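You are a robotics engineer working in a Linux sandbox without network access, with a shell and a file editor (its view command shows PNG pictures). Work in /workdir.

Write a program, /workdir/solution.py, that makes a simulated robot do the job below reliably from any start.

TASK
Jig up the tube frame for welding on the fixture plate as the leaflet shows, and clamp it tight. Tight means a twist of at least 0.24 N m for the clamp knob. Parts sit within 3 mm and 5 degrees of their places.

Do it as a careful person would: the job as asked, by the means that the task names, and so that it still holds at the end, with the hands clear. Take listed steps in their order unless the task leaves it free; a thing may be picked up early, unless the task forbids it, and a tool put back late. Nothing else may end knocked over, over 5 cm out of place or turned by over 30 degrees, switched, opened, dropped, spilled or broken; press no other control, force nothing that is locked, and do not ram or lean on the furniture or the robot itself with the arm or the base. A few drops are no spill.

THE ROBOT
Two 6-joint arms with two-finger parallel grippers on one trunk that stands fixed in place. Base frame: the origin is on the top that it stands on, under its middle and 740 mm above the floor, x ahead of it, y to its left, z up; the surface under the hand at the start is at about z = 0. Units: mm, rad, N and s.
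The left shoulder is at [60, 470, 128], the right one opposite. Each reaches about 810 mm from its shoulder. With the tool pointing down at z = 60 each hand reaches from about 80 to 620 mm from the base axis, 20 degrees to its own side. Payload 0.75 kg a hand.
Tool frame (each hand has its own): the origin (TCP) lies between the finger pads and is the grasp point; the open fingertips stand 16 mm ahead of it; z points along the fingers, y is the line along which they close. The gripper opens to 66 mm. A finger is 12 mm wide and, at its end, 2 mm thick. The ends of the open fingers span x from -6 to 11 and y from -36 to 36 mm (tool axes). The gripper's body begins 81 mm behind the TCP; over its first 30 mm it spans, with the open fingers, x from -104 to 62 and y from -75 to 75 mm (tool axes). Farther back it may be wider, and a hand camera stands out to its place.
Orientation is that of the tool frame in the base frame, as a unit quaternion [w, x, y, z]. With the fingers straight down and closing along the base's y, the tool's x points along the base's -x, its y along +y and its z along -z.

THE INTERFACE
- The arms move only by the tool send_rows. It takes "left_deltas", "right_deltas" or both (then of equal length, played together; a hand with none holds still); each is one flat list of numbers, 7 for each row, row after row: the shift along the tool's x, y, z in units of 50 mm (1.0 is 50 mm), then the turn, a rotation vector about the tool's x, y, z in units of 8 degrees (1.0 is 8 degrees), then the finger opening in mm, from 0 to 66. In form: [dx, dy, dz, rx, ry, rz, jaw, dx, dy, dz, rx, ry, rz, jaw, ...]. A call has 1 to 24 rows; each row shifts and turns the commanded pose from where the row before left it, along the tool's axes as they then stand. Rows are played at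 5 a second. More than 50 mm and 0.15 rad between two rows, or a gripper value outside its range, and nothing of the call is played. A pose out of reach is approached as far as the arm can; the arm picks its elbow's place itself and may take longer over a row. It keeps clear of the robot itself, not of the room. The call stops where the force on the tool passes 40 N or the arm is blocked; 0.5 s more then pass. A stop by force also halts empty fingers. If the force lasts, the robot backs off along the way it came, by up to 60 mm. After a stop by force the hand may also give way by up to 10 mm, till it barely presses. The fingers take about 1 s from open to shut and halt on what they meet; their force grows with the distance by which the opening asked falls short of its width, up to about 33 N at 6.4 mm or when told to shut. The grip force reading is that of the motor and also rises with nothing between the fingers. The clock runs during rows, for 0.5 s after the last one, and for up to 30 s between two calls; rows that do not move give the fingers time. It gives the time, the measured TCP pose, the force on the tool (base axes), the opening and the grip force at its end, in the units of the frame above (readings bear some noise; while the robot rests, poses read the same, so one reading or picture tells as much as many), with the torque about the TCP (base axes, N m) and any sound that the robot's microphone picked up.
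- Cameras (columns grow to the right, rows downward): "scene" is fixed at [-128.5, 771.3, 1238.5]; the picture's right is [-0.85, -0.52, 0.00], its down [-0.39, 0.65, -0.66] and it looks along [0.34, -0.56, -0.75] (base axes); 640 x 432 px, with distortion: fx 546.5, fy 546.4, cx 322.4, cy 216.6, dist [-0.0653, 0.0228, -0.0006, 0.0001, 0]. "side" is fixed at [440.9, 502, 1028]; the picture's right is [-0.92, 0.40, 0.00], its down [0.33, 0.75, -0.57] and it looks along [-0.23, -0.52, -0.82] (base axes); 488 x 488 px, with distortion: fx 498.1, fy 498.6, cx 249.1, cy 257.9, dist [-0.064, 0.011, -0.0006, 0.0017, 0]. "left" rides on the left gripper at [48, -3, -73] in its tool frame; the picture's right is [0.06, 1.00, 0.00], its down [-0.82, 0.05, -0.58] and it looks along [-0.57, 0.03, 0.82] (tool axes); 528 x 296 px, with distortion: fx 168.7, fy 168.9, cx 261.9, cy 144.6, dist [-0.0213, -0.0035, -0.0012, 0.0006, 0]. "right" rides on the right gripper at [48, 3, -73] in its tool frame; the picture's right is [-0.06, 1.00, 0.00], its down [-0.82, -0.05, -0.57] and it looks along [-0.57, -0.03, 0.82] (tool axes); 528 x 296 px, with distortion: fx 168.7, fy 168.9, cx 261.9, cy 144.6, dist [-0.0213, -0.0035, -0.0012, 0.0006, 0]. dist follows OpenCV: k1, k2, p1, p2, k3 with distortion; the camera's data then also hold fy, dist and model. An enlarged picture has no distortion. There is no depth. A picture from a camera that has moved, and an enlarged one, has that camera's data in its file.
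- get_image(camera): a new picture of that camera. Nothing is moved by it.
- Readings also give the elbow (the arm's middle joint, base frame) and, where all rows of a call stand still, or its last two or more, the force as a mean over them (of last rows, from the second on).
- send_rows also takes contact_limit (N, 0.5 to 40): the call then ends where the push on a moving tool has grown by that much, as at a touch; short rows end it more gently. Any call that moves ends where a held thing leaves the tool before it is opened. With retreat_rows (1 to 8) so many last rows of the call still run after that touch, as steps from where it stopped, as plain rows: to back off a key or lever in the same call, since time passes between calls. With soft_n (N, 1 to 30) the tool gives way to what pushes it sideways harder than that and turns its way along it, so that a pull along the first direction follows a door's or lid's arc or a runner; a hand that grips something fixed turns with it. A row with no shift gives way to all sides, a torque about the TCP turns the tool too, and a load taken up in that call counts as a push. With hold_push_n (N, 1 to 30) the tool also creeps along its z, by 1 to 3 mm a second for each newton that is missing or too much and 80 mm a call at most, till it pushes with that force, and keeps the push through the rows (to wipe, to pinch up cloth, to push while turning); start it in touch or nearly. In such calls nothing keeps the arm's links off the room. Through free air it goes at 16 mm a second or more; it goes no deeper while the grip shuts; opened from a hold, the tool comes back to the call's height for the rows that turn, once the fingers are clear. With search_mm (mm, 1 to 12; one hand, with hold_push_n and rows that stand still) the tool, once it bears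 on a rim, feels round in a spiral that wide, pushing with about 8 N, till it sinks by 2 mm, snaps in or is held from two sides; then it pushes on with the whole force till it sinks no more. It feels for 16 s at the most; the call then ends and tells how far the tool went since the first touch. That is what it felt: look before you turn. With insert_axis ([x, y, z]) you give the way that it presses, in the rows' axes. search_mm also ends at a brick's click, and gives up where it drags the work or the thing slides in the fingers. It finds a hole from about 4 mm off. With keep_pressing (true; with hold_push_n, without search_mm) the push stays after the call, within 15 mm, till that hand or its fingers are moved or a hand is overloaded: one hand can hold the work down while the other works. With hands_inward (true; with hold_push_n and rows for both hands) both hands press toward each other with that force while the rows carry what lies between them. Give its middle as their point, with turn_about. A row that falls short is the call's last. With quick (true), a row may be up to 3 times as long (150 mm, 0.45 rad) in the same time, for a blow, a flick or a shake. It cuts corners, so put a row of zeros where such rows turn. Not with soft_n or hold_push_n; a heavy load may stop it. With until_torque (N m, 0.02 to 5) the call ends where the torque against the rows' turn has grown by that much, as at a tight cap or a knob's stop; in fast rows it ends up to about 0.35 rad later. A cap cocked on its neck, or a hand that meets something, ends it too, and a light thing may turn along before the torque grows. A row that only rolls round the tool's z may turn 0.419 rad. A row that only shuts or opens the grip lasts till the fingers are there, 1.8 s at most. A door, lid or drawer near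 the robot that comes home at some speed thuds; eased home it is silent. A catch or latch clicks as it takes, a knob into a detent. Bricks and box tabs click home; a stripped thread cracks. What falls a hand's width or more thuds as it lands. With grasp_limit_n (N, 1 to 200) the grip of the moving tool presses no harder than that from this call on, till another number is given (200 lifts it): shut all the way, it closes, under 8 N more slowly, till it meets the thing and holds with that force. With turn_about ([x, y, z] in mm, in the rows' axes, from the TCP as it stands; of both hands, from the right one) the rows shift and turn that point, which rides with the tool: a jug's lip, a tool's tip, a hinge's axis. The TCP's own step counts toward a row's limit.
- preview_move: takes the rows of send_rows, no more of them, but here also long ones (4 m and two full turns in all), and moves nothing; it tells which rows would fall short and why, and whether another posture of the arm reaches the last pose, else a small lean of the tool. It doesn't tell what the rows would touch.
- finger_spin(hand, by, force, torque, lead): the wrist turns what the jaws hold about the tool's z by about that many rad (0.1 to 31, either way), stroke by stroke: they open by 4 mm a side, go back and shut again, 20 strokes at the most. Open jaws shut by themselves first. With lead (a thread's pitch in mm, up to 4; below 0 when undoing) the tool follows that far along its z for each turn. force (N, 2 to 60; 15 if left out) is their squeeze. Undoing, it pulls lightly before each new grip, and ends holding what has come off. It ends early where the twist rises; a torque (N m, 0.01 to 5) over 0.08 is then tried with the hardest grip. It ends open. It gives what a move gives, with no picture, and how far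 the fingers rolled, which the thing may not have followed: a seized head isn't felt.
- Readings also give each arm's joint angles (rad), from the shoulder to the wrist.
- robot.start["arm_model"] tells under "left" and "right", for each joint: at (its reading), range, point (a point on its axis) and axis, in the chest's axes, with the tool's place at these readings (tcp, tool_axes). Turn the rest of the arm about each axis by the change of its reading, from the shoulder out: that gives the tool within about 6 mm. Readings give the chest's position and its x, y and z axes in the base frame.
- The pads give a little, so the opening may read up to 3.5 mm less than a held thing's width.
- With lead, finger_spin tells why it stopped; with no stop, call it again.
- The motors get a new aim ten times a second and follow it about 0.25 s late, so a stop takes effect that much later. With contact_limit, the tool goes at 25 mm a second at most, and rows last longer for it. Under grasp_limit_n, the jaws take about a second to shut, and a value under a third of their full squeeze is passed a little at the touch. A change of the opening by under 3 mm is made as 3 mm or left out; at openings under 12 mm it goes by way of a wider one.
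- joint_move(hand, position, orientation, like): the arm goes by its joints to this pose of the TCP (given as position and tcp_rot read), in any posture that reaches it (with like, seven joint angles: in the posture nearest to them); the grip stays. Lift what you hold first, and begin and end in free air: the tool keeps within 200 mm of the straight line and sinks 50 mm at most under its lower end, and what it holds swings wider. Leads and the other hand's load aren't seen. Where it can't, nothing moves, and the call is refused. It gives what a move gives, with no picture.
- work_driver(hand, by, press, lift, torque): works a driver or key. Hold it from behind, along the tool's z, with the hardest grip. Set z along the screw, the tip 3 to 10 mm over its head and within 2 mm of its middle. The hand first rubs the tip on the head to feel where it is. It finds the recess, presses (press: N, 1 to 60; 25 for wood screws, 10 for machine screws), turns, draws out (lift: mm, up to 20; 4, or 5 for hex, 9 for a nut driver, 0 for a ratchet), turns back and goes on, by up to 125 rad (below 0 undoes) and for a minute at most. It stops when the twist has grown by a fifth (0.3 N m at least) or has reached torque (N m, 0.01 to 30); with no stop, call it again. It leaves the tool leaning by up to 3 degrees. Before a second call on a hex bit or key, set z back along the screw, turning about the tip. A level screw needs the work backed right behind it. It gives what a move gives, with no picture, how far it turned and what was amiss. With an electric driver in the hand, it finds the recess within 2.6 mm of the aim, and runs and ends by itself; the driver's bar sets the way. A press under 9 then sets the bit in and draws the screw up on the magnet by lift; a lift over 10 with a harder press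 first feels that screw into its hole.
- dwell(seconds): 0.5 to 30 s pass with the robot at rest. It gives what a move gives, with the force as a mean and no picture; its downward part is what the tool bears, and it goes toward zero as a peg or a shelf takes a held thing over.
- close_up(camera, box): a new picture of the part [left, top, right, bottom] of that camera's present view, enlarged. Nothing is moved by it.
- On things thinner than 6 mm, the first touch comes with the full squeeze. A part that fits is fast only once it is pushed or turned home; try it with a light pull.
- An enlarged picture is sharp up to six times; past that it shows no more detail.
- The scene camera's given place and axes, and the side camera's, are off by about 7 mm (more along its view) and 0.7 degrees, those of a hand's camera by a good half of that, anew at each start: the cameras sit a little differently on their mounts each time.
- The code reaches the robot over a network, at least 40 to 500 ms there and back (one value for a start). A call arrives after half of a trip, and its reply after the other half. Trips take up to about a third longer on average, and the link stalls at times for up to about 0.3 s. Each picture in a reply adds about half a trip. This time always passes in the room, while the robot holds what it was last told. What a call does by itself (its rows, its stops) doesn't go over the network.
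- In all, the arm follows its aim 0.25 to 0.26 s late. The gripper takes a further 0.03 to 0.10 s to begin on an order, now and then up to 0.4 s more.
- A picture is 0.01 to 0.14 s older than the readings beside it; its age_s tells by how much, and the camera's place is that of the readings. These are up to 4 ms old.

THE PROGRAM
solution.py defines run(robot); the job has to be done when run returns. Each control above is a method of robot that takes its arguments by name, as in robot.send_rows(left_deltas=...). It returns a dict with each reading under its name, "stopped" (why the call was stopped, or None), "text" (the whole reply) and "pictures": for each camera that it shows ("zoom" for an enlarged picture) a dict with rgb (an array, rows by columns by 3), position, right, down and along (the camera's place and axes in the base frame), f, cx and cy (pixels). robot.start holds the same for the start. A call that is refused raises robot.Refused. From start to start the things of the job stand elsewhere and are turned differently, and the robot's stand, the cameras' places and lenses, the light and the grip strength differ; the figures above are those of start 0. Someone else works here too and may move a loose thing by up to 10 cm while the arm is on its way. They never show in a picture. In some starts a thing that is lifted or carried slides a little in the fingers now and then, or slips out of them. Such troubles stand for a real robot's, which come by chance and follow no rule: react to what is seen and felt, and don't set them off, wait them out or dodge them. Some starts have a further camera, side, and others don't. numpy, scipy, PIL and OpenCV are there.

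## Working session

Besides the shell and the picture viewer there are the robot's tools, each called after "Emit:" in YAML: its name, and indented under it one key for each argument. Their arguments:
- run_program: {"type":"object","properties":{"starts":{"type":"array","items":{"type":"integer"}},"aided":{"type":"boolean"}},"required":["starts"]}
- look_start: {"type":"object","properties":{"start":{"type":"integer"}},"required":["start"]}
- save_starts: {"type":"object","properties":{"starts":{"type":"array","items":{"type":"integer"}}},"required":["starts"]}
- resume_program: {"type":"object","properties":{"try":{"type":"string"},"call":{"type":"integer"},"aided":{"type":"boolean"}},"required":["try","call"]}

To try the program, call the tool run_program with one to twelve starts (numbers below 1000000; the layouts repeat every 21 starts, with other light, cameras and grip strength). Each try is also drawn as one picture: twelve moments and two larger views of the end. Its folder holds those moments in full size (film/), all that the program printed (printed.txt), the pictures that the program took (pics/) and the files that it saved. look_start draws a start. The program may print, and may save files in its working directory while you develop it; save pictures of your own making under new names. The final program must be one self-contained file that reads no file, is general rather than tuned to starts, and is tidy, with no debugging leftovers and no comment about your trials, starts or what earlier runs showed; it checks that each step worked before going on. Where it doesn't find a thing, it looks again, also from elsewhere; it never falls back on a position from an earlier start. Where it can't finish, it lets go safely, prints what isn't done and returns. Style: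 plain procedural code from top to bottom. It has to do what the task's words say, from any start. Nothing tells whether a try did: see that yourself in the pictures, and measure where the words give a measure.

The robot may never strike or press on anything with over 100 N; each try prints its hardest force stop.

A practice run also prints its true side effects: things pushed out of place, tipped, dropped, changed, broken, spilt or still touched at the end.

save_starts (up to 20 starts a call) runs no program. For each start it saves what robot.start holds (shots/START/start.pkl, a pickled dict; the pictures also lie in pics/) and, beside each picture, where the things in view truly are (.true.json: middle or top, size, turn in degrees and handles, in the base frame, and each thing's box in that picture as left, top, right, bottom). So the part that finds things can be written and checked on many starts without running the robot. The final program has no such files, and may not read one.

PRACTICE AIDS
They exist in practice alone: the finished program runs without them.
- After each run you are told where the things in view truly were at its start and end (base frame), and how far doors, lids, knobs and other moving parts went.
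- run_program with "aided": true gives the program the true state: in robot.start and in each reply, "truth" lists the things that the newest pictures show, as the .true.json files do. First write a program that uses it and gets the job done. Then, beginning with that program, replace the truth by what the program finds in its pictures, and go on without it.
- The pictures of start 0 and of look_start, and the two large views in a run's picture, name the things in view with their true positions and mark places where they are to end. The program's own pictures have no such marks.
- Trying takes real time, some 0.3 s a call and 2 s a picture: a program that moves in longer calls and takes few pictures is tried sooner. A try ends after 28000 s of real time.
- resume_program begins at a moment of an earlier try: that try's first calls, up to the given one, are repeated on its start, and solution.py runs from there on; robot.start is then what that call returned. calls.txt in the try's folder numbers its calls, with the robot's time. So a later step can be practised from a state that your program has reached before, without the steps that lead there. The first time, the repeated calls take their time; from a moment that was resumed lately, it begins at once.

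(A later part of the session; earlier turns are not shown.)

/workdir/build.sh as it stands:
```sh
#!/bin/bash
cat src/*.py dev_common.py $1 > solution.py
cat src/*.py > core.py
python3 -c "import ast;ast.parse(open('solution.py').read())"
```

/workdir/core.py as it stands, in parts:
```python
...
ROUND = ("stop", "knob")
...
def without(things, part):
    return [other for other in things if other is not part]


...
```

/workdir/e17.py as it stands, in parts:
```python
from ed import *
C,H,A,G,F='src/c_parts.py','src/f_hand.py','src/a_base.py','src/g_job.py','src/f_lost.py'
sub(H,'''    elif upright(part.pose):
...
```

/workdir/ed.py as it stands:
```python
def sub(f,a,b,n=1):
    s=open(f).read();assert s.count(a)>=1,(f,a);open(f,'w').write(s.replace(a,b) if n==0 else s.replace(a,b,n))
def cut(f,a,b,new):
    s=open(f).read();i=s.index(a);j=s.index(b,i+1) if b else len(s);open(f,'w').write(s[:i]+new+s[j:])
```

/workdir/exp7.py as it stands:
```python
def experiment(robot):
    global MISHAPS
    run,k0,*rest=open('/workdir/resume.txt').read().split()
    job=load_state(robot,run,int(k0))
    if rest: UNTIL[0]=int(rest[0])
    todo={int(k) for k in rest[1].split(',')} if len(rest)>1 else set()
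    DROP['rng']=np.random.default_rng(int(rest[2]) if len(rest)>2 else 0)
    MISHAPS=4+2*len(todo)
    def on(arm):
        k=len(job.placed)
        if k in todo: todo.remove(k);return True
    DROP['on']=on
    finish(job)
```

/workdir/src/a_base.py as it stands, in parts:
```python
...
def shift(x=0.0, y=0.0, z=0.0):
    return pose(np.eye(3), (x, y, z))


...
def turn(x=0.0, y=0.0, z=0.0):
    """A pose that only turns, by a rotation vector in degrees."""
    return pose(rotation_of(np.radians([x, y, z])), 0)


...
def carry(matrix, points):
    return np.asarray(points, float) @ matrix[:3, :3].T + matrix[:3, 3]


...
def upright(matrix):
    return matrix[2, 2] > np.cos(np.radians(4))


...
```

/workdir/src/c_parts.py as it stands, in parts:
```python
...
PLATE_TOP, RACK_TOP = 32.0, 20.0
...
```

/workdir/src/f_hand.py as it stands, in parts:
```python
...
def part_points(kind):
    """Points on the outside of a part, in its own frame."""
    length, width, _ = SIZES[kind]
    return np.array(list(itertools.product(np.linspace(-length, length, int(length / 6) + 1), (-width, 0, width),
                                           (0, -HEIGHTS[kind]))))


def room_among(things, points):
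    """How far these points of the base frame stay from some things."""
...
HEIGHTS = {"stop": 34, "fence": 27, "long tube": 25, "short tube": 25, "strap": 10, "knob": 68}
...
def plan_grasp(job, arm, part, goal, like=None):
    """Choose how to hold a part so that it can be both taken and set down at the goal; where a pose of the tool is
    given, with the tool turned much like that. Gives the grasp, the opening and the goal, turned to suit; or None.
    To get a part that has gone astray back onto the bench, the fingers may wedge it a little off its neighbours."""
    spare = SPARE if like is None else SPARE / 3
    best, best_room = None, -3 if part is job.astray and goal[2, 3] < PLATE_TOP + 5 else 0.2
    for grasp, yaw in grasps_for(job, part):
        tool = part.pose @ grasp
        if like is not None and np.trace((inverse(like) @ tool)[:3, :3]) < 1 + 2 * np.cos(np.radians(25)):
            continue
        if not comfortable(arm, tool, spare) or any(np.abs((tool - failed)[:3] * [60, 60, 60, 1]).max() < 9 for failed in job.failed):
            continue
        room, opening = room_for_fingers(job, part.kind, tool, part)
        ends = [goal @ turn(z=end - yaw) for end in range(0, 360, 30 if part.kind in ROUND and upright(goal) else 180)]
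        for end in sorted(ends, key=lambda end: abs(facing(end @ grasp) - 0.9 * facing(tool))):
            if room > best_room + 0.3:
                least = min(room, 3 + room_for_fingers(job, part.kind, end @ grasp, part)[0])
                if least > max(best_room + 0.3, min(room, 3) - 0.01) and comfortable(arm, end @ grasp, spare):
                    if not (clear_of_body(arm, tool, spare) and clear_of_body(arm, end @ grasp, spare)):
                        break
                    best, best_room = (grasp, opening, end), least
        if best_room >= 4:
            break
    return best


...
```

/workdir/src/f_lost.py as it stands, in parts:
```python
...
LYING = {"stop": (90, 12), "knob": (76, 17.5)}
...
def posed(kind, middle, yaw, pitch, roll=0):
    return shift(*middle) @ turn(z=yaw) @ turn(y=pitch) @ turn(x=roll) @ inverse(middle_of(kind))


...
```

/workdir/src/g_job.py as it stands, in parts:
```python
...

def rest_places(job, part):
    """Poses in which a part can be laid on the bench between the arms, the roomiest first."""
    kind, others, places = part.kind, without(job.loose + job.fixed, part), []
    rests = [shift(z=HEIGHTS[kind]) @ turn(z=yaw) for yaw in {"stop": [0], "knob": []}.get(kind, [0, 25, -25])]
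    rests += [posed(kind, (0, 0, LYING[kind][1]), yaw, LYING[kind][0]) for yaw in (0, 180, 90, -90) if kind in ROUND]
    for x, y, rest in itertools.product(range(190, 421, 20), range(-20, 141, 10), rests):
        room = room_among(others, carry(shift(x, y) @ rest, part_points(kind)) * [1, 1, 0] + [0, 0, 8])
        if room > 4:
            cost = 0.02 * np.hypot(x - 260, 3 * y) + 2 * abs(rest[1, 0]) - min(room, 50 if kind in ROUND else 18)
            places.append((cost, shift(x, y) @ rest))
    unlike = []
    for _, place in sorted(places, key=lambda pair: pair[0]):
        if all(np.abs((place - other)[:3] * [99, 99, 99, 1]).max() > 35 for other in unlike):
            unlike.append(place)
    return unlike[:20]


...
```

```bash
cd /workdir && grep -E "slipped|left the tool" runs/0[12]*/notes.txt runs/0[012]*/printed.txt 2>/dev/null | grep -v FAIL | cut -c1-170 | head -20
```

```text
runs/018_start3/notes.txt:283 TROUBLE right the short tube slipped out of the fingers [282.0 -182.0 127.1] 0.0 rows 10 stopped in row 8 (right hand): the held thing left 
runs/020_start1/notes.txt:257 TROUBLE right the short tube slipped out of the fingers [233.6 0.4 127.6] 0.0 rows 16 stopped in row 4 (right hand): the held thing left the
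runs/025_start12/notes.txt:7 TROUBLE right the stop slipped out of the fingers [256.9 -171.5 110.1] 0.0 rows 2 [-4.1 -5.0 -1.3] [1.0 -0.4 -0.2] time: 155.3 left_position:
runs/025_start12/notes.txt:20 TROUBLE right the stop slipped out of the fingers [415.7 -396.6 106.8] 0.0 rows 2 [9.4 2.2 -0.1] [-1.1 2.3 -0.3] time: 190.5 left_position: 
runs/025_start12/notes.txt:33 TROUBLE right the stop slipped out of the fingers [397.4 -413.5 122.9] 0.0 rows 2 [-3.4 0.1 -2.0] [-0.3 -1.6 0.1] time: 225.3 left_position:
runs/025_start12/notes.txt:47 TROUBLE right the stop slipped out of the fingers [359.6 -380.9 119.7] 0.0 rows 2 [5.0 1.3 0.0] [-0.7 0.1 0.3] time: 261.7 left_position: [2
runs/025_start12/notes.txt:60 TROUBLE right the fence slipped out of the fingers [283.7 -261.6 132.2] 0.0 rows 2 [-5.0 -3.9 -1.6] [0.9 -1.0 0.0] time: 296.3 left_position
runs/025_start12/notes.txt:75 TROUBLE right the long tube slipped out of the fingers [381.1 -199.9 125.1] 0.0 rows 2 [8.0 7.4 -0.4] [-1.4 1.2 0.1] time: 335.1 left_positi
runs/025_start12/notes.txt:89 TROUBLE right the long tube slipped out of the fingers [267.6 -89.1 126.5] 0.0 rows 2 [5.1 9.1 0.1] [-2.8 0.7 0.1] time: 372.2 left_position
runs/025_start12/notes.txt:104 TROUBLE left the short tube slipped out of the fingers [227.9 77.3 99.0] 0.0 rows 2 [-0.8 2.0 0.5] [2.1 0.1 -0.1] time: 410.4 left_position
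runs/025_start12/notes.txt:119 TROUBLE left the short tube slipped out of the fingers [284.8 55.9 94.6] 0.0 rows 2 [-2.9 5.5 -2.5] [-1.6 -1.5 -0.1] time: 450.8 left_posit
runs/025_start12/notes.txt:135 TROUBLE left the short tube slipped out of the fingers [193.9 -8.8 97.1] 0.0 rows 2 [-2.3 7.4 -0.6] [0.6 0.0 -0.1] time: 495.3 left_positio
runs/025_start12/notes.txt:149 TROUBLE right the strap slipped out of the fingers [335.5 -146.5 118.5] 0.0 rows 2 [7.1 7.8 0.1] [-1.9 2.2 -0.2] time: 540.5 left_position:
runs/025_start12/notes.txt:163 TROUBLE right the strap slipped out of the fingers [363.7 -218.4 122.7] 0.0 rows 2 [7.3 6.6 0.2] [-2.2 1.6 -0.4] time: 577.8 left_position:
runs/025_start12/notes.txt:177 TROUBLE right the knob slipped out of the fingers [305.9 -121.5 153.8] 0.0 rows 2 [-2.9 -6.8 -0.4] [-2.6 0.9 -0.6] time: 615.9 left_positio
runs/025_start12/notes.txt:188 TROUBLE right the knob slipped out of the fingers [304.9 -443.1 176.2] 0.0 rows 2 [-3.3 -2.0 -1.4] [0.2 -1.8 1.1] time: 649.4 left_position
runs/026_start3/notes.txt:331 TROUBLE right the strap slipped out of the fingers [441.1 9.3 111.9] 0.0 rows 21 [-7.0 -8.0 -2.7] [1.2 -2.1 -0.1] time: 672.9 left_position:
runs/008_start2/printed.txt:STOPPED lift1 stopped in row 3 (right hand): the held thing left the tool; the commanded pose is now the measured one
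runs/018_start3/printed.txt:short tube: the short tube slipped out of the fingers
runs/020_start1/printed.txt:short tube: the short tube slipped out of the fingers
```

```bash
cd /workdir && cat > e18.py <<'E'
from ed import *
C,H,A,G,F='src/c_parts.py','src/f_hand.py','src/a_base.py','src/g_job.py','src/f_lost.py'
cut(G,'def rest_places','    unlike = []','''def rest_places(job, part):
    """Poses in which a part can be laid down, the roomiest first: a stop between the holes of the plate,
    anything else on the bench between the arms."""
    kind, others, places = part.kind, without(job.loose + job.placed, part), []
    if kind == "stop":
        spots = carry(job.plate.pose, list(itertools.product(range(-75, 76, 50), range(-100, 101, 50), [0])))
    else:
        spots, others = list(itertools.product(range(190, 421, 20), range(-20, 141, 10), [0])), others + job.fixed
    rests = [shift(z=HEIGHTS[kind]) @ turn(z=yaw) for yaw in {"stop": [0], "knob": []}.get(kind, [0, 25, -25])]
    rests += [posed(kind, (0, 0, LYING[kind][1]), yaw, LYING[kind][0]) for yaw in (0, 180, 90, -90) if kind in ROUND]
    for (x, y, z), rest in itertools.product(spots, rests):
        room = room_among(others, carry(shift(x, y) @ rest, part_points(kind)) * [1, 1, 0] + [0, 0, z + 8])
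        if room > 4:
            cost = 0.02 * np.hypot(x - 260, 3 * y) + 2 * abs(rest[1, 0]) - min(room, 50 if kind in ROUND else 18)
            places.append((cost, shift(x, y, z) @ rest))
''')
sub(H,'''-3 if part is job.astray and goal[2, 3] < PLATE_TOP + 5 else 0.2''','''-3 if part is job.astray and (goal[2, 3] < PLATE_TOP + 5 or not upright(goal)) else 0.2''')
E
python3 e18.py && ./build.sh exp7.py; sed -n '/^def rest_places/,/^def lay_down/p' src/g_job.py | tail -12; (timeout 400 python3 an40.py 1 30 > /tmp/a1.txt 2>&1 &); timeout 400 python3 an40.py 2 30 > /tmp/a2.txt 2>&1; sleep 5; cat /tmp/a1.txt /tmp/a2.txt | grep -v knob
```

```text
        room = room_among(others, carry(shift(x, y) @ rest, part_points(kind)) * [1, 1, 0] + [0, 0, z + 8])
        if room > 4:
            cost = 0.02 * np.hypot(x - 260, 3 * y) + 2 * abs(rest[1, 0]) - min(room, 50 if kind in ROUND else 18)
            places.append((cost, shift(x, y, z) @ rest))
    unlike = []
    for _, place in sorted(places, key=lambda pair: pair[0]):
        if all(np.abs((place - other)[:3] * [99, 99, 99, 1]).max() > 35 for other in unlike):
            unlike.append(place)
    return unlike[:20]


def lay_down(job, arm, place):
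(True, 'r y89 p-135 r3.8 >331,-100 t90 r y0 p-48 r3.6 8s')
stop 328 -56 32 inv True l y53 p-135 r3.8 >271,-110 t90 r y-90 p-48 r3.6 6s
stop 340 -545 20 13 False NONE 2s
stop 474 -50 0 14 False NONE 3s
stop 329 -498 20 99 True r y99 p-90 r2.5 >271,-110 t90 r y-90 p-48 r3.6 2s
stop 333 -316 32 inv True r y11 p-135 r3.8 >331,-100 t90 r y0 p-48 r3.6 14s
stop 229 -134 32 inv True l y-121 p135 r1.2 >271,-110 t90 r y-90 p-48 r3.6 7s
stop 316 -414 20 inv True r y-15 p-135 r2.1 >331,-100 t90 r y0 p-48 r3.6 7s
stop 236 -221 32 166 True r y-13 p90 r4.0 >271,-110 t90 r y-90 p-48 r3.6 2s
stop 352 -547 20 150 False NONE 3s
stop 246 -152 32 inv True l y88 p-135 r3.8 >271,-110 t90 r y-90 p-48 r3.6 6s
(True, 'r y89 p-135 r3.8 >331,-100 t90 r y0 p-48 r3.6 8s')
stop 255 -211 32 -125 True r y54 p90 r2.5 >271,-110 t90 r y-90 p-48 r3.6 1s
stop 446 -148 0 152 True r y-27 p90 r1.7 >271,-110 t90 r y-90 p-48 r3.6 1s
stop 232 -91 32 125 True r y-54 p90 r4.0 >271,-110 t90 r y-90 p-48 r3.6 1s
stop 353 -103 32 141 True r y141 p-48 r3.6 0s
stop 275 -282 32 inv True r y132 p-135 r3.8 >331,-100 t90 r y0 p-48 r3.6 9s
stop 448 -117 0 170 True r y-9 p90 r4.0 >271,-110 t90 r y-90 p-48 r3.6 1s
stop 309 -301 32 1 True r y1 p-48 r3.6 0s
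stop 361 -291 32 -98 True r y-98 p-48 r3.6 0s
stop 457 -144 0 inv True r y-56 p-135 r2.0 >331,-100 t90 r y0 p-48 r3.6 8s
stop 258 -77 32 -158 True r y21 p90 r4.0 >271,-110 t90 r y-90 p-48 r3.6 1s
```

```bash
cd /workdir && echo "030_start14 58 6 5 3" > resume.txt
```

```text
(no output)
```

Emit:
resume_program:
  try: "030_start14"
  call: 310
  aided: true

```text
start 14: the program ran to its end; ended at 654 s after 107 calls; force stops 0; side effects: none; picture: runs/033_start14/film.png
truly, at the start (base frame, mm): round stop middle [412.0, -417.0, 23.0], turned -89.0 degrees; round stop middle [414.0, -474.0, 23.0], turned -89.0 degrees; round stop middle [415.0, -531.0, 23.0], turned -89.0 degrees; round stop middle [467.0, -416.0, 23.0], turned -89.0 degrees; round stop middle [469.0, -473.0, 23.0], turned -89.0 degrees; round stop middle [470.0, -530.0, 23.0], turned -89.0 degrees; fence bar middle [292.0, -420.0, 20.0], turned -89.0 degrees; fence bar middle [294.0, -477.0, 20.0], turned -89.0 degrees; long tube middle [225.0, -3.0, 13.0], turned -4.0 degrees; long tube middle [287.0, 54.0, 13.0], turned 2.0 degrees; short tube middle [217.0, 120.0, 13.0], turned -1.0 degrees; short tube middle [402.0, 139.0, 13.0], turned -29.0 degrees; short tube middle [224.0, 196.0, 13.0], turned -6.0 degrees; clamp strap middle [486.0, -59.0, 5.0], turned -80.0 degrees; clamp strap middle [479.0, -258.0, 5.0], turned -101.0 degrees; clamp knob middle [250.0, -541.0, 41.0], turned -89.0 degrees
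truly, at the end (base frame, mm): round stop middle [400.0, -125.0, 35.0], turned -89.0 degrees; round stop middle [350.0, -225.0, 35.0], turned -74.0 degrees; round stop middle [401.0, -274.0, 35.0], turned -169.0 degrees; round stop middle [200.0, -125.0, 35.0], turned -88.0 degrees; round stop middle [250.0, -175.0, 35.0], turned -99.0 degrees; round stop middle [200.0, -275.0, 35.0], turned -87.0 degrees; fence bar middle [291.0, -420.0, 20.0], turned -89.0 degrees; fence bar middle [292.0, -477.0, 20.0], turned -89.0 degrees; long tube middle [225.0, -3.0, 13.0], turned -4.0 degrees; long tube middle [287.0, 54.0, 13.0], turned 2.0 degrees; short tube middle [217.0, 120.0, 13.0], turned -1.0 degrees; short tube middle [402.0, 139.0, 13.0], turned -29.0 degrees; short tube middle [224.0, 196.0, 13.0], turned -6.0 degrees; clamp strap middle [486.0, -59.0, 5.0], turned -80.0 degrees; clamp strap middle [479.0, -258.0, 5.0], turned -101.0 degrees; clamp knob middle [249.0, -541.0, 41.0], turned -89.0 degrees
Mishap: the stop slipped out of the fingers.
until
```

```bash
cd /workdir; grep -v -E "trim|STATE 5|STATE 6|bring" runs/033_start14/notes.txt | cut -c1-250 | head -40
```

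```text
1 STATE 4 call 314
5 pin stop sh0.80 n246 #3 [396.7 -222.2 42.1] [-0.3 0.6 -57.0] 180.0
7 examine stop sh0.98 n102 #5
11 grasp stop [0.2 0.9 0.6] [-0.1 -1.1 -1.3 -0.1 -0.0 0.1] 22.8 pitch 135 yaw 90
11 grip stop sh0.93 n69 #6 [0.1 0.9 0.1 0.0 0.1 0.0] / 0.93 0.93
22 pin stop sh0.75 n271 #10 [320.2 -104.9 44.1] [-57.0 0.0 -0.1] -179.9
23 examine stop sh0.80 n106 #12
28 grasp stop [-0.3 -0.1 1.2] [1.5 0.7 -0.6 -0.1 -0.1 -0.0] 22.8 pitch 48 yaw 0
28 grip stop sh0.79 n75 #13 [-0.2 -0.9 -0.2 0.0 -0.0 -0.0] / 0.79 0.79
31 grip stop sh0.87 n82 #15 [0.3 -0.0 -0.6 0.0 0.0 -0.0] / 0.87 0.87
35 seated stop [0.5 0.2 -0.3 0.1 -0.1 0.1]
39 measure stop sh0.89 n87 #17 [0.6 0.3 -0.1 0.1 0.0 2.0] [100.6 -74.7 19.9]
40 examine stop sh0.94 n93 #19
44 grasp stop [1.1 1.7 -0.5] [-1.7 -1.0 -0.4 -0.1 -0.4 0.0] 22.8 pitch 12 yaw 90
44 grip stop sh0.94 n79 #20 [0.1 1.0 0.4 0.0 -0.0 0.0] / 0.94 0.94
45 DROPPED stop [195.3 -282.5 111.4]
45 TROUBLE right the stop slipped out of the fingers [195.4 -277.8 110.8] 0.0 rows 2 [-3.0 -5.7 -1.5] [0.0 -0.5 0.4] 
45 FAIL stop the stop slipped out of the fingers call 381
50 pin stop sh0.86 n273 #25 [261.2 -339.5 56.0] [-0.2 0.1 57.0] 99.7
51 examine stop sh0.97 n98 #27
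55 grasp stop [-0.4 0.3 0.4] [-0.1 0.2 -0.8 -0.1 0.1 0.1] 22.8 pitch 0 yaw 90
55 grip stop sh0.94 n64 #28 [-0.0 1.1 0.1 0.0 0.0 -0.0] / 0.94 0.94
58 grip stop sh0.93 n66 #30 [0.1 0.3 -0.0 0.0 -0.0 -0.0] / 0.93 0.94
62 seated stop [0.7 -0.6 -0.7 0.1 0.2 -0.2]
66 measure stop sh0.95 n96 #32 [0.2 -0.5 -0.1 0.0 -0.1 2.0] [-99.5 -74.7 19.9]
```

```bash
cd /workdir && sed -i "s/if k in todo: todo.remove(k);return True/if k in todo and arm.name=='right': todo.remove(k);return True\n        if -k in todo and arm.name=='left': todo.remove(-k);return True/" exp7.py && ./build.sh exp7.py && echo "028_start8 6 99 6,7,8,9,-10,10,11,12,13,14,15,16 5" > resume.txt
```

```text
(no output)
```

Emit:
resume_program:
  try: "028_start8"
  call: 198
  aided: true

```text
start 8: the program ran to its end; ended at 966 s after 359 calls; force stops 0; side effects: none; picture: runs/034_start8/film.png
truly, at the start (base frame, mm): round stop middle [385.0, -423.0, 23.0], turned -93.0 degrees; round stop middle [382.0, -480.0, 23.0], turned -93.0 degrees; round stop middle [380.0, -536.0, 23.0], turned -93.0 degrees; round stop middle [440.0, -425.0, 23.0], turned -93.0 degrees; round stop middle [437.0, -482.0, 23.0], turned -93.0 degrees; round stop middle [434.0, -539.0, 23.0], turned -93.0 degrees; fence bar middle [265.0, -417.0, 20.0], turned -93.0 degrees; fence bar middle [262.0, -474.0, 20.0], turned -93.0 degrees; long tube middle [187.0, -11.0, 13.0], turned 6.0 degrees; long tube middle [242.0, 45.0, 13.0], turned -2.0 degrees; short tube middle [197.0, 115.0, 13.0], turned 5.0 degrees; short tube middle [403.0, 121.0, 13.0], turned -26.0 degrees; short tube middle [320.0, 211.0, 13.0], turned -8.0 degrees; clamp strap middle [459.0, -52.0, 5.0], turned -82.0 degrees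; clamp strap middle [468.0, -264.0, 5.0], turned -84.0 degrees; clamp knob middle [214.0, -535.0, 41.0], turned -93.0 degrees
truly, at the end (base frame, mm): round stop middle [400.0, -125.0, 35.0], turned -93.0 degrees; round stop middle [250.0, -175.0, 35.0], turned -93.0 degrees; round stop middle [400.0, -275.0, 35.0], turned -93.0 degrees; round stop middle [200.0, -125.0, 35.0], turned -94.0 degrees; round stop middle [350.0, -225.0, 35.0], turned -93.0 degrees; round stop middle [200.0, -275.0, 35.0], turned -93.0 degrees; fence bar middle [271.0, -188.0, 44.0], turned -39.0 degrees; fence bar middle [262.0, -474.0, 20.0], turned -93.0 degrees; long tube middle [187.0, -11.0, 13.0], turned 6.0 degrees; long tube middle [242.0, 45.0, 13.0], turned -2.0 degrees; short tube middle [197.0, 115.0, 13.0], turned 5.0 degrees; short tube middle [403.0, 121.0, 13.0], turned -26.0 degrees; short tube middle [320.0, 211.0, 13.0], turned -8.0 degrees; clamp strap middle [459.0, -52.0, 5.0], turned -82.0 degrees; clamp strap middle [468.0, -264.0, 5.0], turned -84.0 degrees; clamp knob middle [214.0, -535.0, 41.0], turned -92.0 degrees
Mishap: the fence slipped out of the fingers.
Mishap: there is no way to take the fence.
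Mishap: there is no way to take the fence.
Mishap: there is no way to take the fence.
Mishap: there is no way to take the fence.
Mishap: the fingers missed the fence.
Mishap: there is no way to take the fence.
Mishap: there is no way to take the fence.
Mishap: there is no way to take the fence.
Mishap: there is no way to take the fence.
Mishap: there is no way to take the fence.
Mishap: there is no way to take the fence.
Mishap: there is no way to take the fence.
Mishap: there is no way to take the fence.
Mishap: there is no way to take the fence.
Mishap: there is no way to take the fence.
Mishap: there is no way to take the fence.
Mishap: there is no way to take the fence.
Mishap: there is no way to take the fence.
Mishap: there is no way to take the fence.
Mishap: there is no way to take the fence.
Mishap: there is no way to take the fence.
Mishap: there is no way to take the fence.
Mishap: there is no way to take the fence.
Mishap: there is no way to take the fence.
Mishap: there is no way to take the fence.
Mishap: there is no way to take the fence.
Mishap: there is no way to take the fence.
Not done: place a fence, place a fence, place a long tube, place a long tube, place a short tube, place a short tube, place a short tube, place a strap, place a strap, place a knob, place a knob.
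```

```bash
cd /workdir; grep -E "DROPPED|FAIL|pin |STATE [0-9] |STATE 1|grasp" runs/034_start8/notes.txt | sed -E 's/(grasp [a-z ]*)\[.*\]/\1/' | cut -c1-130 | head -90
```

```text
1 STATE 6 call 202
7 grasp fence  23.5 pitch 0 yaw -3
8 DROPPED fence [299.9 -119.6 109.5]
8 FAIL fence the fence slipped out of the fingers call 217
13 pin fence sh1.00 n286 #7 [269.5 -192.5 41.4] [-0.0 -53.7 -19.2] 49.4
14 FAIL fence there is no way to take the fence call 231
18 pin fence sh0.96 n381 #12 [268.3 -193.3 41.2] [-0.0 -54.3 -17.5] 49.4
19 FAIL fence there is no way to take the fence call 243
23 pin fence sh0.95 n378 #17 [268.1 -193.5 41.3] [0.0 -54.2 -17.7] 49.4
24 FAIL fence there is no way to take the fence call 255
28 pin fence sh0.96 n378 #22 [268.6 -193.0 40.9] [-0.0 -54.2 -17.6] 49.4
29 FAIL fence there is no way to take the fence call 267
33 pin fence sh0.47 n251 #27 [267.8 -193.9 41.0] [0.2 15.4 54.9] 49.3
40 FAIL fence the fingers missed the fence call 287
46 pin fence sh0.92 n360 #34 [268.4 -187.4 43.5] [0.0 -57.0 -0.9] 52.7
47 FAIL fence there is no way to take the fence call 302
51 pin fence sh0.90 n352 #39 [268.2 -187.5 43.7] [-0.0 -57.0 -0.9] 52.7
52 FAIL fence there is no way to take the fence call 314
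56 pin fence sh0.92 n360 #44 [268.2 -187.5 43.4] [0.1 -57.0 -0.7] 52.7
57 FAIL fence there is no way to take the fence call 326
61 pin fence sh0.83 n327 #49 [268.4 -187.3 43.5] [0.2 -57.0 -0.6] 52.7
62 FAIL fence there is no way to take the fence call 338
66 pin fence sh0.89 n350 #54 [268.2 -187.6 43.4] [0.0 -57.0 -0.9] 52.7
67 FAIL fence there is no way to take the fence call 350
71 pin fence sh0.90 n354 #59 [268.3 -187.5 43.4] [0.0 -57.0 -0.9] 52.7
72 FAIL fence there is no way to take the fence call 362
76 pin fence sh0.92 n360 #64 [268.1 -187.7 43.8] [0.1 -57.0 -1.1] 52.7
77 FAIL fence there is no way to take the fence call 374
81 pin fence sh0.91 n357 #69 [268.3 -187.4 43.3] [-0.0 -57.0 -0.5] 52.7
82 FAIL fence there is no way to take the fence call 386
86 pin fence sh0.88 n344 #74 [268.1 -187.7 43.6] [0.0 -57.0 -1.0] 52.7
87 FAIL fence there is no way to take the fence call 398
91 pin fence sh0.91 n356 #79 [268.2 -187.5 43.6] [-0.1 -57.0 -1.0] 52.7
92 FAIL fence there is no way to take the fence call 410
96 pin fence sh0.91 n356 #84 [268.2 -187.5 43.4] [0.1 -57.0 -1.0] 52.7
97 FAIL fence there is no way to take the fence call 422
101 pin fence sh0.92 n360 #89 [268.3 -187.7 43.9] [0.0 -57.0 -1.1] 52.7
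102 FAIL fence there is no way to take the fence call 434
106 pin fence sh0.86 n338 #94 [268.1 -187.8 43.5] [0.1 -57.0 -0.8] 52.7
107 FAIL fence there is no way to take the fence call 446
111 pin fence sh0.88 n346 #99 [268.2 -187.7 43.4] [0.0 -57.0 -0.9] 52.7
112 FAIL fence there is no way to take the fence call 458
116 pin fence sh0.91 n358 #104 [268.2 -187.6 43.8] [0.0 -57.0 -1.0] 52.7
117 FAIL fence there is no way to take the fence call 470
121 pin fence sh0.92 n359 #109 [268.3 -187.5 43.7] [0.1 -57.0 -0.9] 52.7
122 FAIL fence there is no way to take the fence call 482
126 pin fence sh0.91 n357 #114 [268.2 -187.5 43.7] [0.1 -57.0 -0.9] 52.7
127 FAIL fence there is no way to take the fence call 494
131 pin fence sh0.87 n339 #119 [268.2 -187.7 43.3] [0.0 -57.0 -1.1] 52.7
132 FAIL fence there is no way to take the fence call 506
136 pin fence sh0.92 n361 #124 [268.2 -187.5 43.6] [0.0 -57.0 -1.0] 52.7
137 FAIL fence there is no way to take the fence call 518
141 pin fence sh0.91 n355 #129 [268.1 -187.7 43.3] [0.1 -57.0 -0.9] 52.7
142 FAIL fence there is no way to take the fence call 530
146 pin fence sh0.91 n358 #134 [268.2 -187.6 43.6] [0.0 -57.0 -0.8] 52.7
147 FAIL fence there is no way to take the fence call 542
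151 pin fence sh0.86 n338 #139 [268.2 -187.7 43.3] [0.0 -57.0 -0.9] 52.7
152 FAIL fence there is no way to take the fence call 554
```

```bash
cd /workdir && sed -i 's/    MISHAPS=4+2\*len(todo)/    MISHAPS=40/' exp7.py && cat >> dev_common.py <<'E'
_on=ON_TROUBLE;SAME={}
def ON_TROUBLE(job, trouble):
    _on(job,trouble);k=len(job.placed);SAME[k]=SAME.get(k,0)+1
    if SAME[k]>=6: print('stuck');raise Halt
E
./build.sh exp7.py && echo "028_start8 8 99 8,9,-10,10,11,12,13,14,15,16 5" > resume.txt; cat > rep.sh <<'E'
grep -E "DROPPED|FAIL|pin |STATE [0-9] |STATE 1|TROUBLE" runs/$1/notes.txt | grep -v "slipped out" | cut -c1-${2:-130} | head -${3:-70}
E
chmod +x rep.sh
```

```text
(no output)
```

Emit:
resume_program:
  try: "028_start8"
  call: 257
  aided: true

```text
start 8: the program ran to its end; ended at 2241 s after 1116 calls; force stops 0; side effects: none; picture: runs/035_start8/film.png
truly, at the start (base frame, mm): round stop middle [385.0, -423.0, 23.0], turned -93.0 degrees; round stop middle [382.0, -480.0, 23.0], turned -93.0 degrees; round stop middle [380.0, -536.0, 23.0], turned -93.0 degrees; round stop middle [440.0, -425.0, 23.0], turned -93.0 degrees; round stop middle [437.0, -482.0, 23.0], turned -93.0 degrees; round stop middle [434.0, -539.0, 23.0], turned -93.0 degrees; fence bar middle [265.0, -417.0, 20.0], turned -93.0 degrees; fence bar middle [262.0, -474.0, 20.0], turned -93.0 degrees; long tube middle [187.0, -11.0, 13.0], turned 6.0 degrees; long tube middle [242.0, 45.0, 13.0], turned -2.0 degrees; short tube middle [197.0, 115.0, 13.0], turned 5.0 degrees; short tube middle [403.0, 121.0, 13.0], turned -26.0 degrees; short tube middle [320.0, 211.0, 13.0], turned -8.0 degrees; clamp strap middle [459.0, -52.0, 5.0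], turned -82.0 degrees; clamp strap middle [468.0, -264.0, 5.0], turned -84.0 degrees; clamp knob middle [214.0, -535.0, 41.0], turned -93.0 degrees
truly, at the end (base frame, mm): round stop middle [400.0, -125.0, 35.0], turned -94.0 degrees; round stop middle [250.0, -175.0, 35.0], turned -90.0 degrees; round stop middle [400.0, -275.0, 35.0], turned -94.0 degrees; round stop middle [200.0, -125.0, 35.0], turned -94.0 degrees; round stop middle [350.0, -225.0, 35.0], turned -93.0 degrees; round stop middle [200.0, -275.0, 35.0], turned -93.0 degrees; fence bar middle [300.0, -75.0, 32.0], turned -90.0 degrees; fence bar middle [300.0, -325.0, 32.0], turned -90.0 degrees; long tube middle [376.0, -200.0, 45.0], turned 90.0 degrees; long tube middle [224.0, -199.0, 45.0], turned -90.0 degrees; short tube middle [299.0, -301.0, 45.0], turned 0.0 degrees; short tube middle [299.0, -200.0, 45.0], turned 0.0 degrees; short tube middle [299.0, -99.0, 45.0], turned 0.0 degrees; clamp strap middle [300.0, -274.0, 62.0], turned 0.0 degrees; clamp strap middle [300.0, -124.0, 62.0], turned -180.0 degrees; clamp knob middle [198.0, -565.0, 23.0], turned 49.0 degrees
Mishap: the long tube slipped out of the fingers.
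Mishap: the long tube slipped out of the fingers.
Mishap: the short tube slipped out of the fingers.
Mishap: the short tube slipped out of the fingers.
Mishap: the short tube slipped out of the fingers.
Mishap: the short tube slipped out of the fingers.
Mishap: the short tube does not go into its place.
Mishap: the strap slipped out of the fingers.
Mishap: the strap is not where it was.
Mishap: the strap slipped out of the fingers.
Mishap: the knob slipped out of the fingers.
Mishap: the knob slipped out of the fingers.
Mishap: no knob was found.
Mishap: no knob was found.
Mishap: there is no way to take the knob.
Mishap: no knob was found.
Mishap: no knob was found.
stuck
```

```bash
cd /workdir; ./rep.sh 035_start8
```

```text
1 STATE 8 call 261
8 DROPPED long tube [340.4 -171.7 126.0]
13 pin long tube sh0.89 n478 #7 [306.7 -132.5 53.7] [4.7 0.1 56.8] 76.0
51 STATE 9 call 340
59 DROPPED long tube [228.0 -201.1 132.0]
67 pin long tube sh0.75 n406 #30 [270.3 -171.5 62.9] [-3.4 -0.1 56.9] 47.8
103 STATE 10 call 424
110 DROPPED short tube [224.5 59.7 66.9]
115 pin short tube sh0.70 n238 #52 [200.2 115.1 12.8] [0.7 0.0 57.0] 1.9
137 DROPPED short tube [304.5 -301.4 125.4]
145 pin short tube sh0.71 n243 #66 [293.3 -220.5 66.3] [-2.4 -0.0 56.9] 1.8
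182 STATE 11 call 559
205 DROPPED short tube [283.9 -134.5 126.8]
213 pin short tube sh0.71 n244 #96 [266.8 -33.6 11.9] [-0.0 0.1 57.0] -1.3
251 STATE 12 call 668
273 DROPPED short tube [289.1 -76.9 120.0]
278 pin short tube sh0.71 n242 #125 [257.4 -12.4 12.5] [0.4 0.0 57.0] -0.3
360 FAIL short tube the short tube does not go into its place call 812
390 STATE 13 call 862
397 DROPPED strap [345.2 -164.8 106.2]
402 pin strap sh0.95 n492 #168 [375.7 -190.9 61.5] [-0.0 -0.2 57.0] 40.3
419 STATE 14 call 913
420 FAIL strap the strap is not where it was call 915
432 DROPPED strap [420.0 -117.9 114.4]
437 pin strap sh0.85 n416 #192 [465.8 -66.4 7.1] [0.1 -2.6 56.9] -54.7
454 STATE 15 call 982
461 DROPPED knob [302.7 -129.6 166.4]
465 pin knob sh0.61 n310 #211 [311.9 -135.9 90.1] [-22.3 2.9 52.4] 74.1
528 STATE 16 call 1088
534 DROPPED knob [219.0 -505.1 174.7]
552 FAIL knob no knob was found call 1143
573 pin knob sh0.37 n153 #269 [221.6 -584.5 18.7] [-55.4 -2.0 13.5] -47.1
589 FAIL knob no knob was found call 1217
610 pin knob sh0.39 n236 #303 [216.0 -585.2 18.6] [-42.3 0.4 38.2] -17.5
611 FAIL knob there is no way to take the knob call 1261
627 FAIL knob no knob was found call 1295
649 pin knob sh0.36 n224 #340 [216.5 -584.5 18.8] [-47.7 1.7 31.1] -18.8
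665 FAIL knob no knob was found call 1372
```

```bash
cd /workdir && ls && wc -l src/*.py && cat build.sh exp6.py rep.sh
```

```text
an1.py
an10.py
an11.py
an12.py
an13.py
an14.py
an15.py
an16.py
an2.py
an20.py
an21.py
an21b.py
an22.py
an23.py
an24.py
an25.py
an26.py
an27.py
an28.py
an29.py
an3.py
an30.py
an31.py
an32.py
an33.py
an34.py
an35.py
an36.py
an37.py
an38.py
an39.py
an4.py
an40.py
an5.py
an6.py
an7.py
an8.py
an9.py
build.sh
cache007.py
cnt.py
core.py
dev_common.py
e1.py
e10.py
e11.py
e12.py
e13.py
e14.py
e15.py
e16.py
e17.py
e18.py
e2.py
e3.py
e4.py
e5.py
e6.py
e7.py
e8.py
e9.py
ed.py
exp10.py
exp11.py
exp12.py
exp2.py
exp3.py
exp4.py
exp5.py
exp6.py
exp7.py
exp8.py
exp9.py
exp_head.py
lib0.py
off.py
pics
rep.sh
resume.txt
runs
shots
show.py
solution.py
src
src_020
src_025
start0
stitch.py
tile.py
v
vis0.py
  290 src/a_base.py
  235 src/b_vision.py
   53 src/c_parts.py
  126 src/d_calib.py
  165 src/e_spot.py
  525 src/f_hand.py
  149 src/f_lost.py
  222 src/g_job.py
 1765 total
#!/bin/bash
cat src/*.py dev_common.py $1 > solution.py
cat src/*.py > core.py
python3 -c "import ast;ast.parse(open('solution.py').read())"
def experiment(robot):
    sc=view_of(robot.start['pictures']['scene']);u=project(sc,[(640,-170,0)])[0]
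    keep('leaflet',view_of(robot.close_up(camera='scene',box=[int(u[0]-60),int(u[1]-30),int(u[0]+60),int(u[1]+51)])['pictures']['zoom']))
    finish(new_job(robot))
grep -E "DROPPED|FAIL|pin |STATE [0-9] |STATE 1|TROUBLE" runs/$1/notes.txt | grep -v "slipped out" | cut -c1-${2:-130} | head -${3:-70}
```

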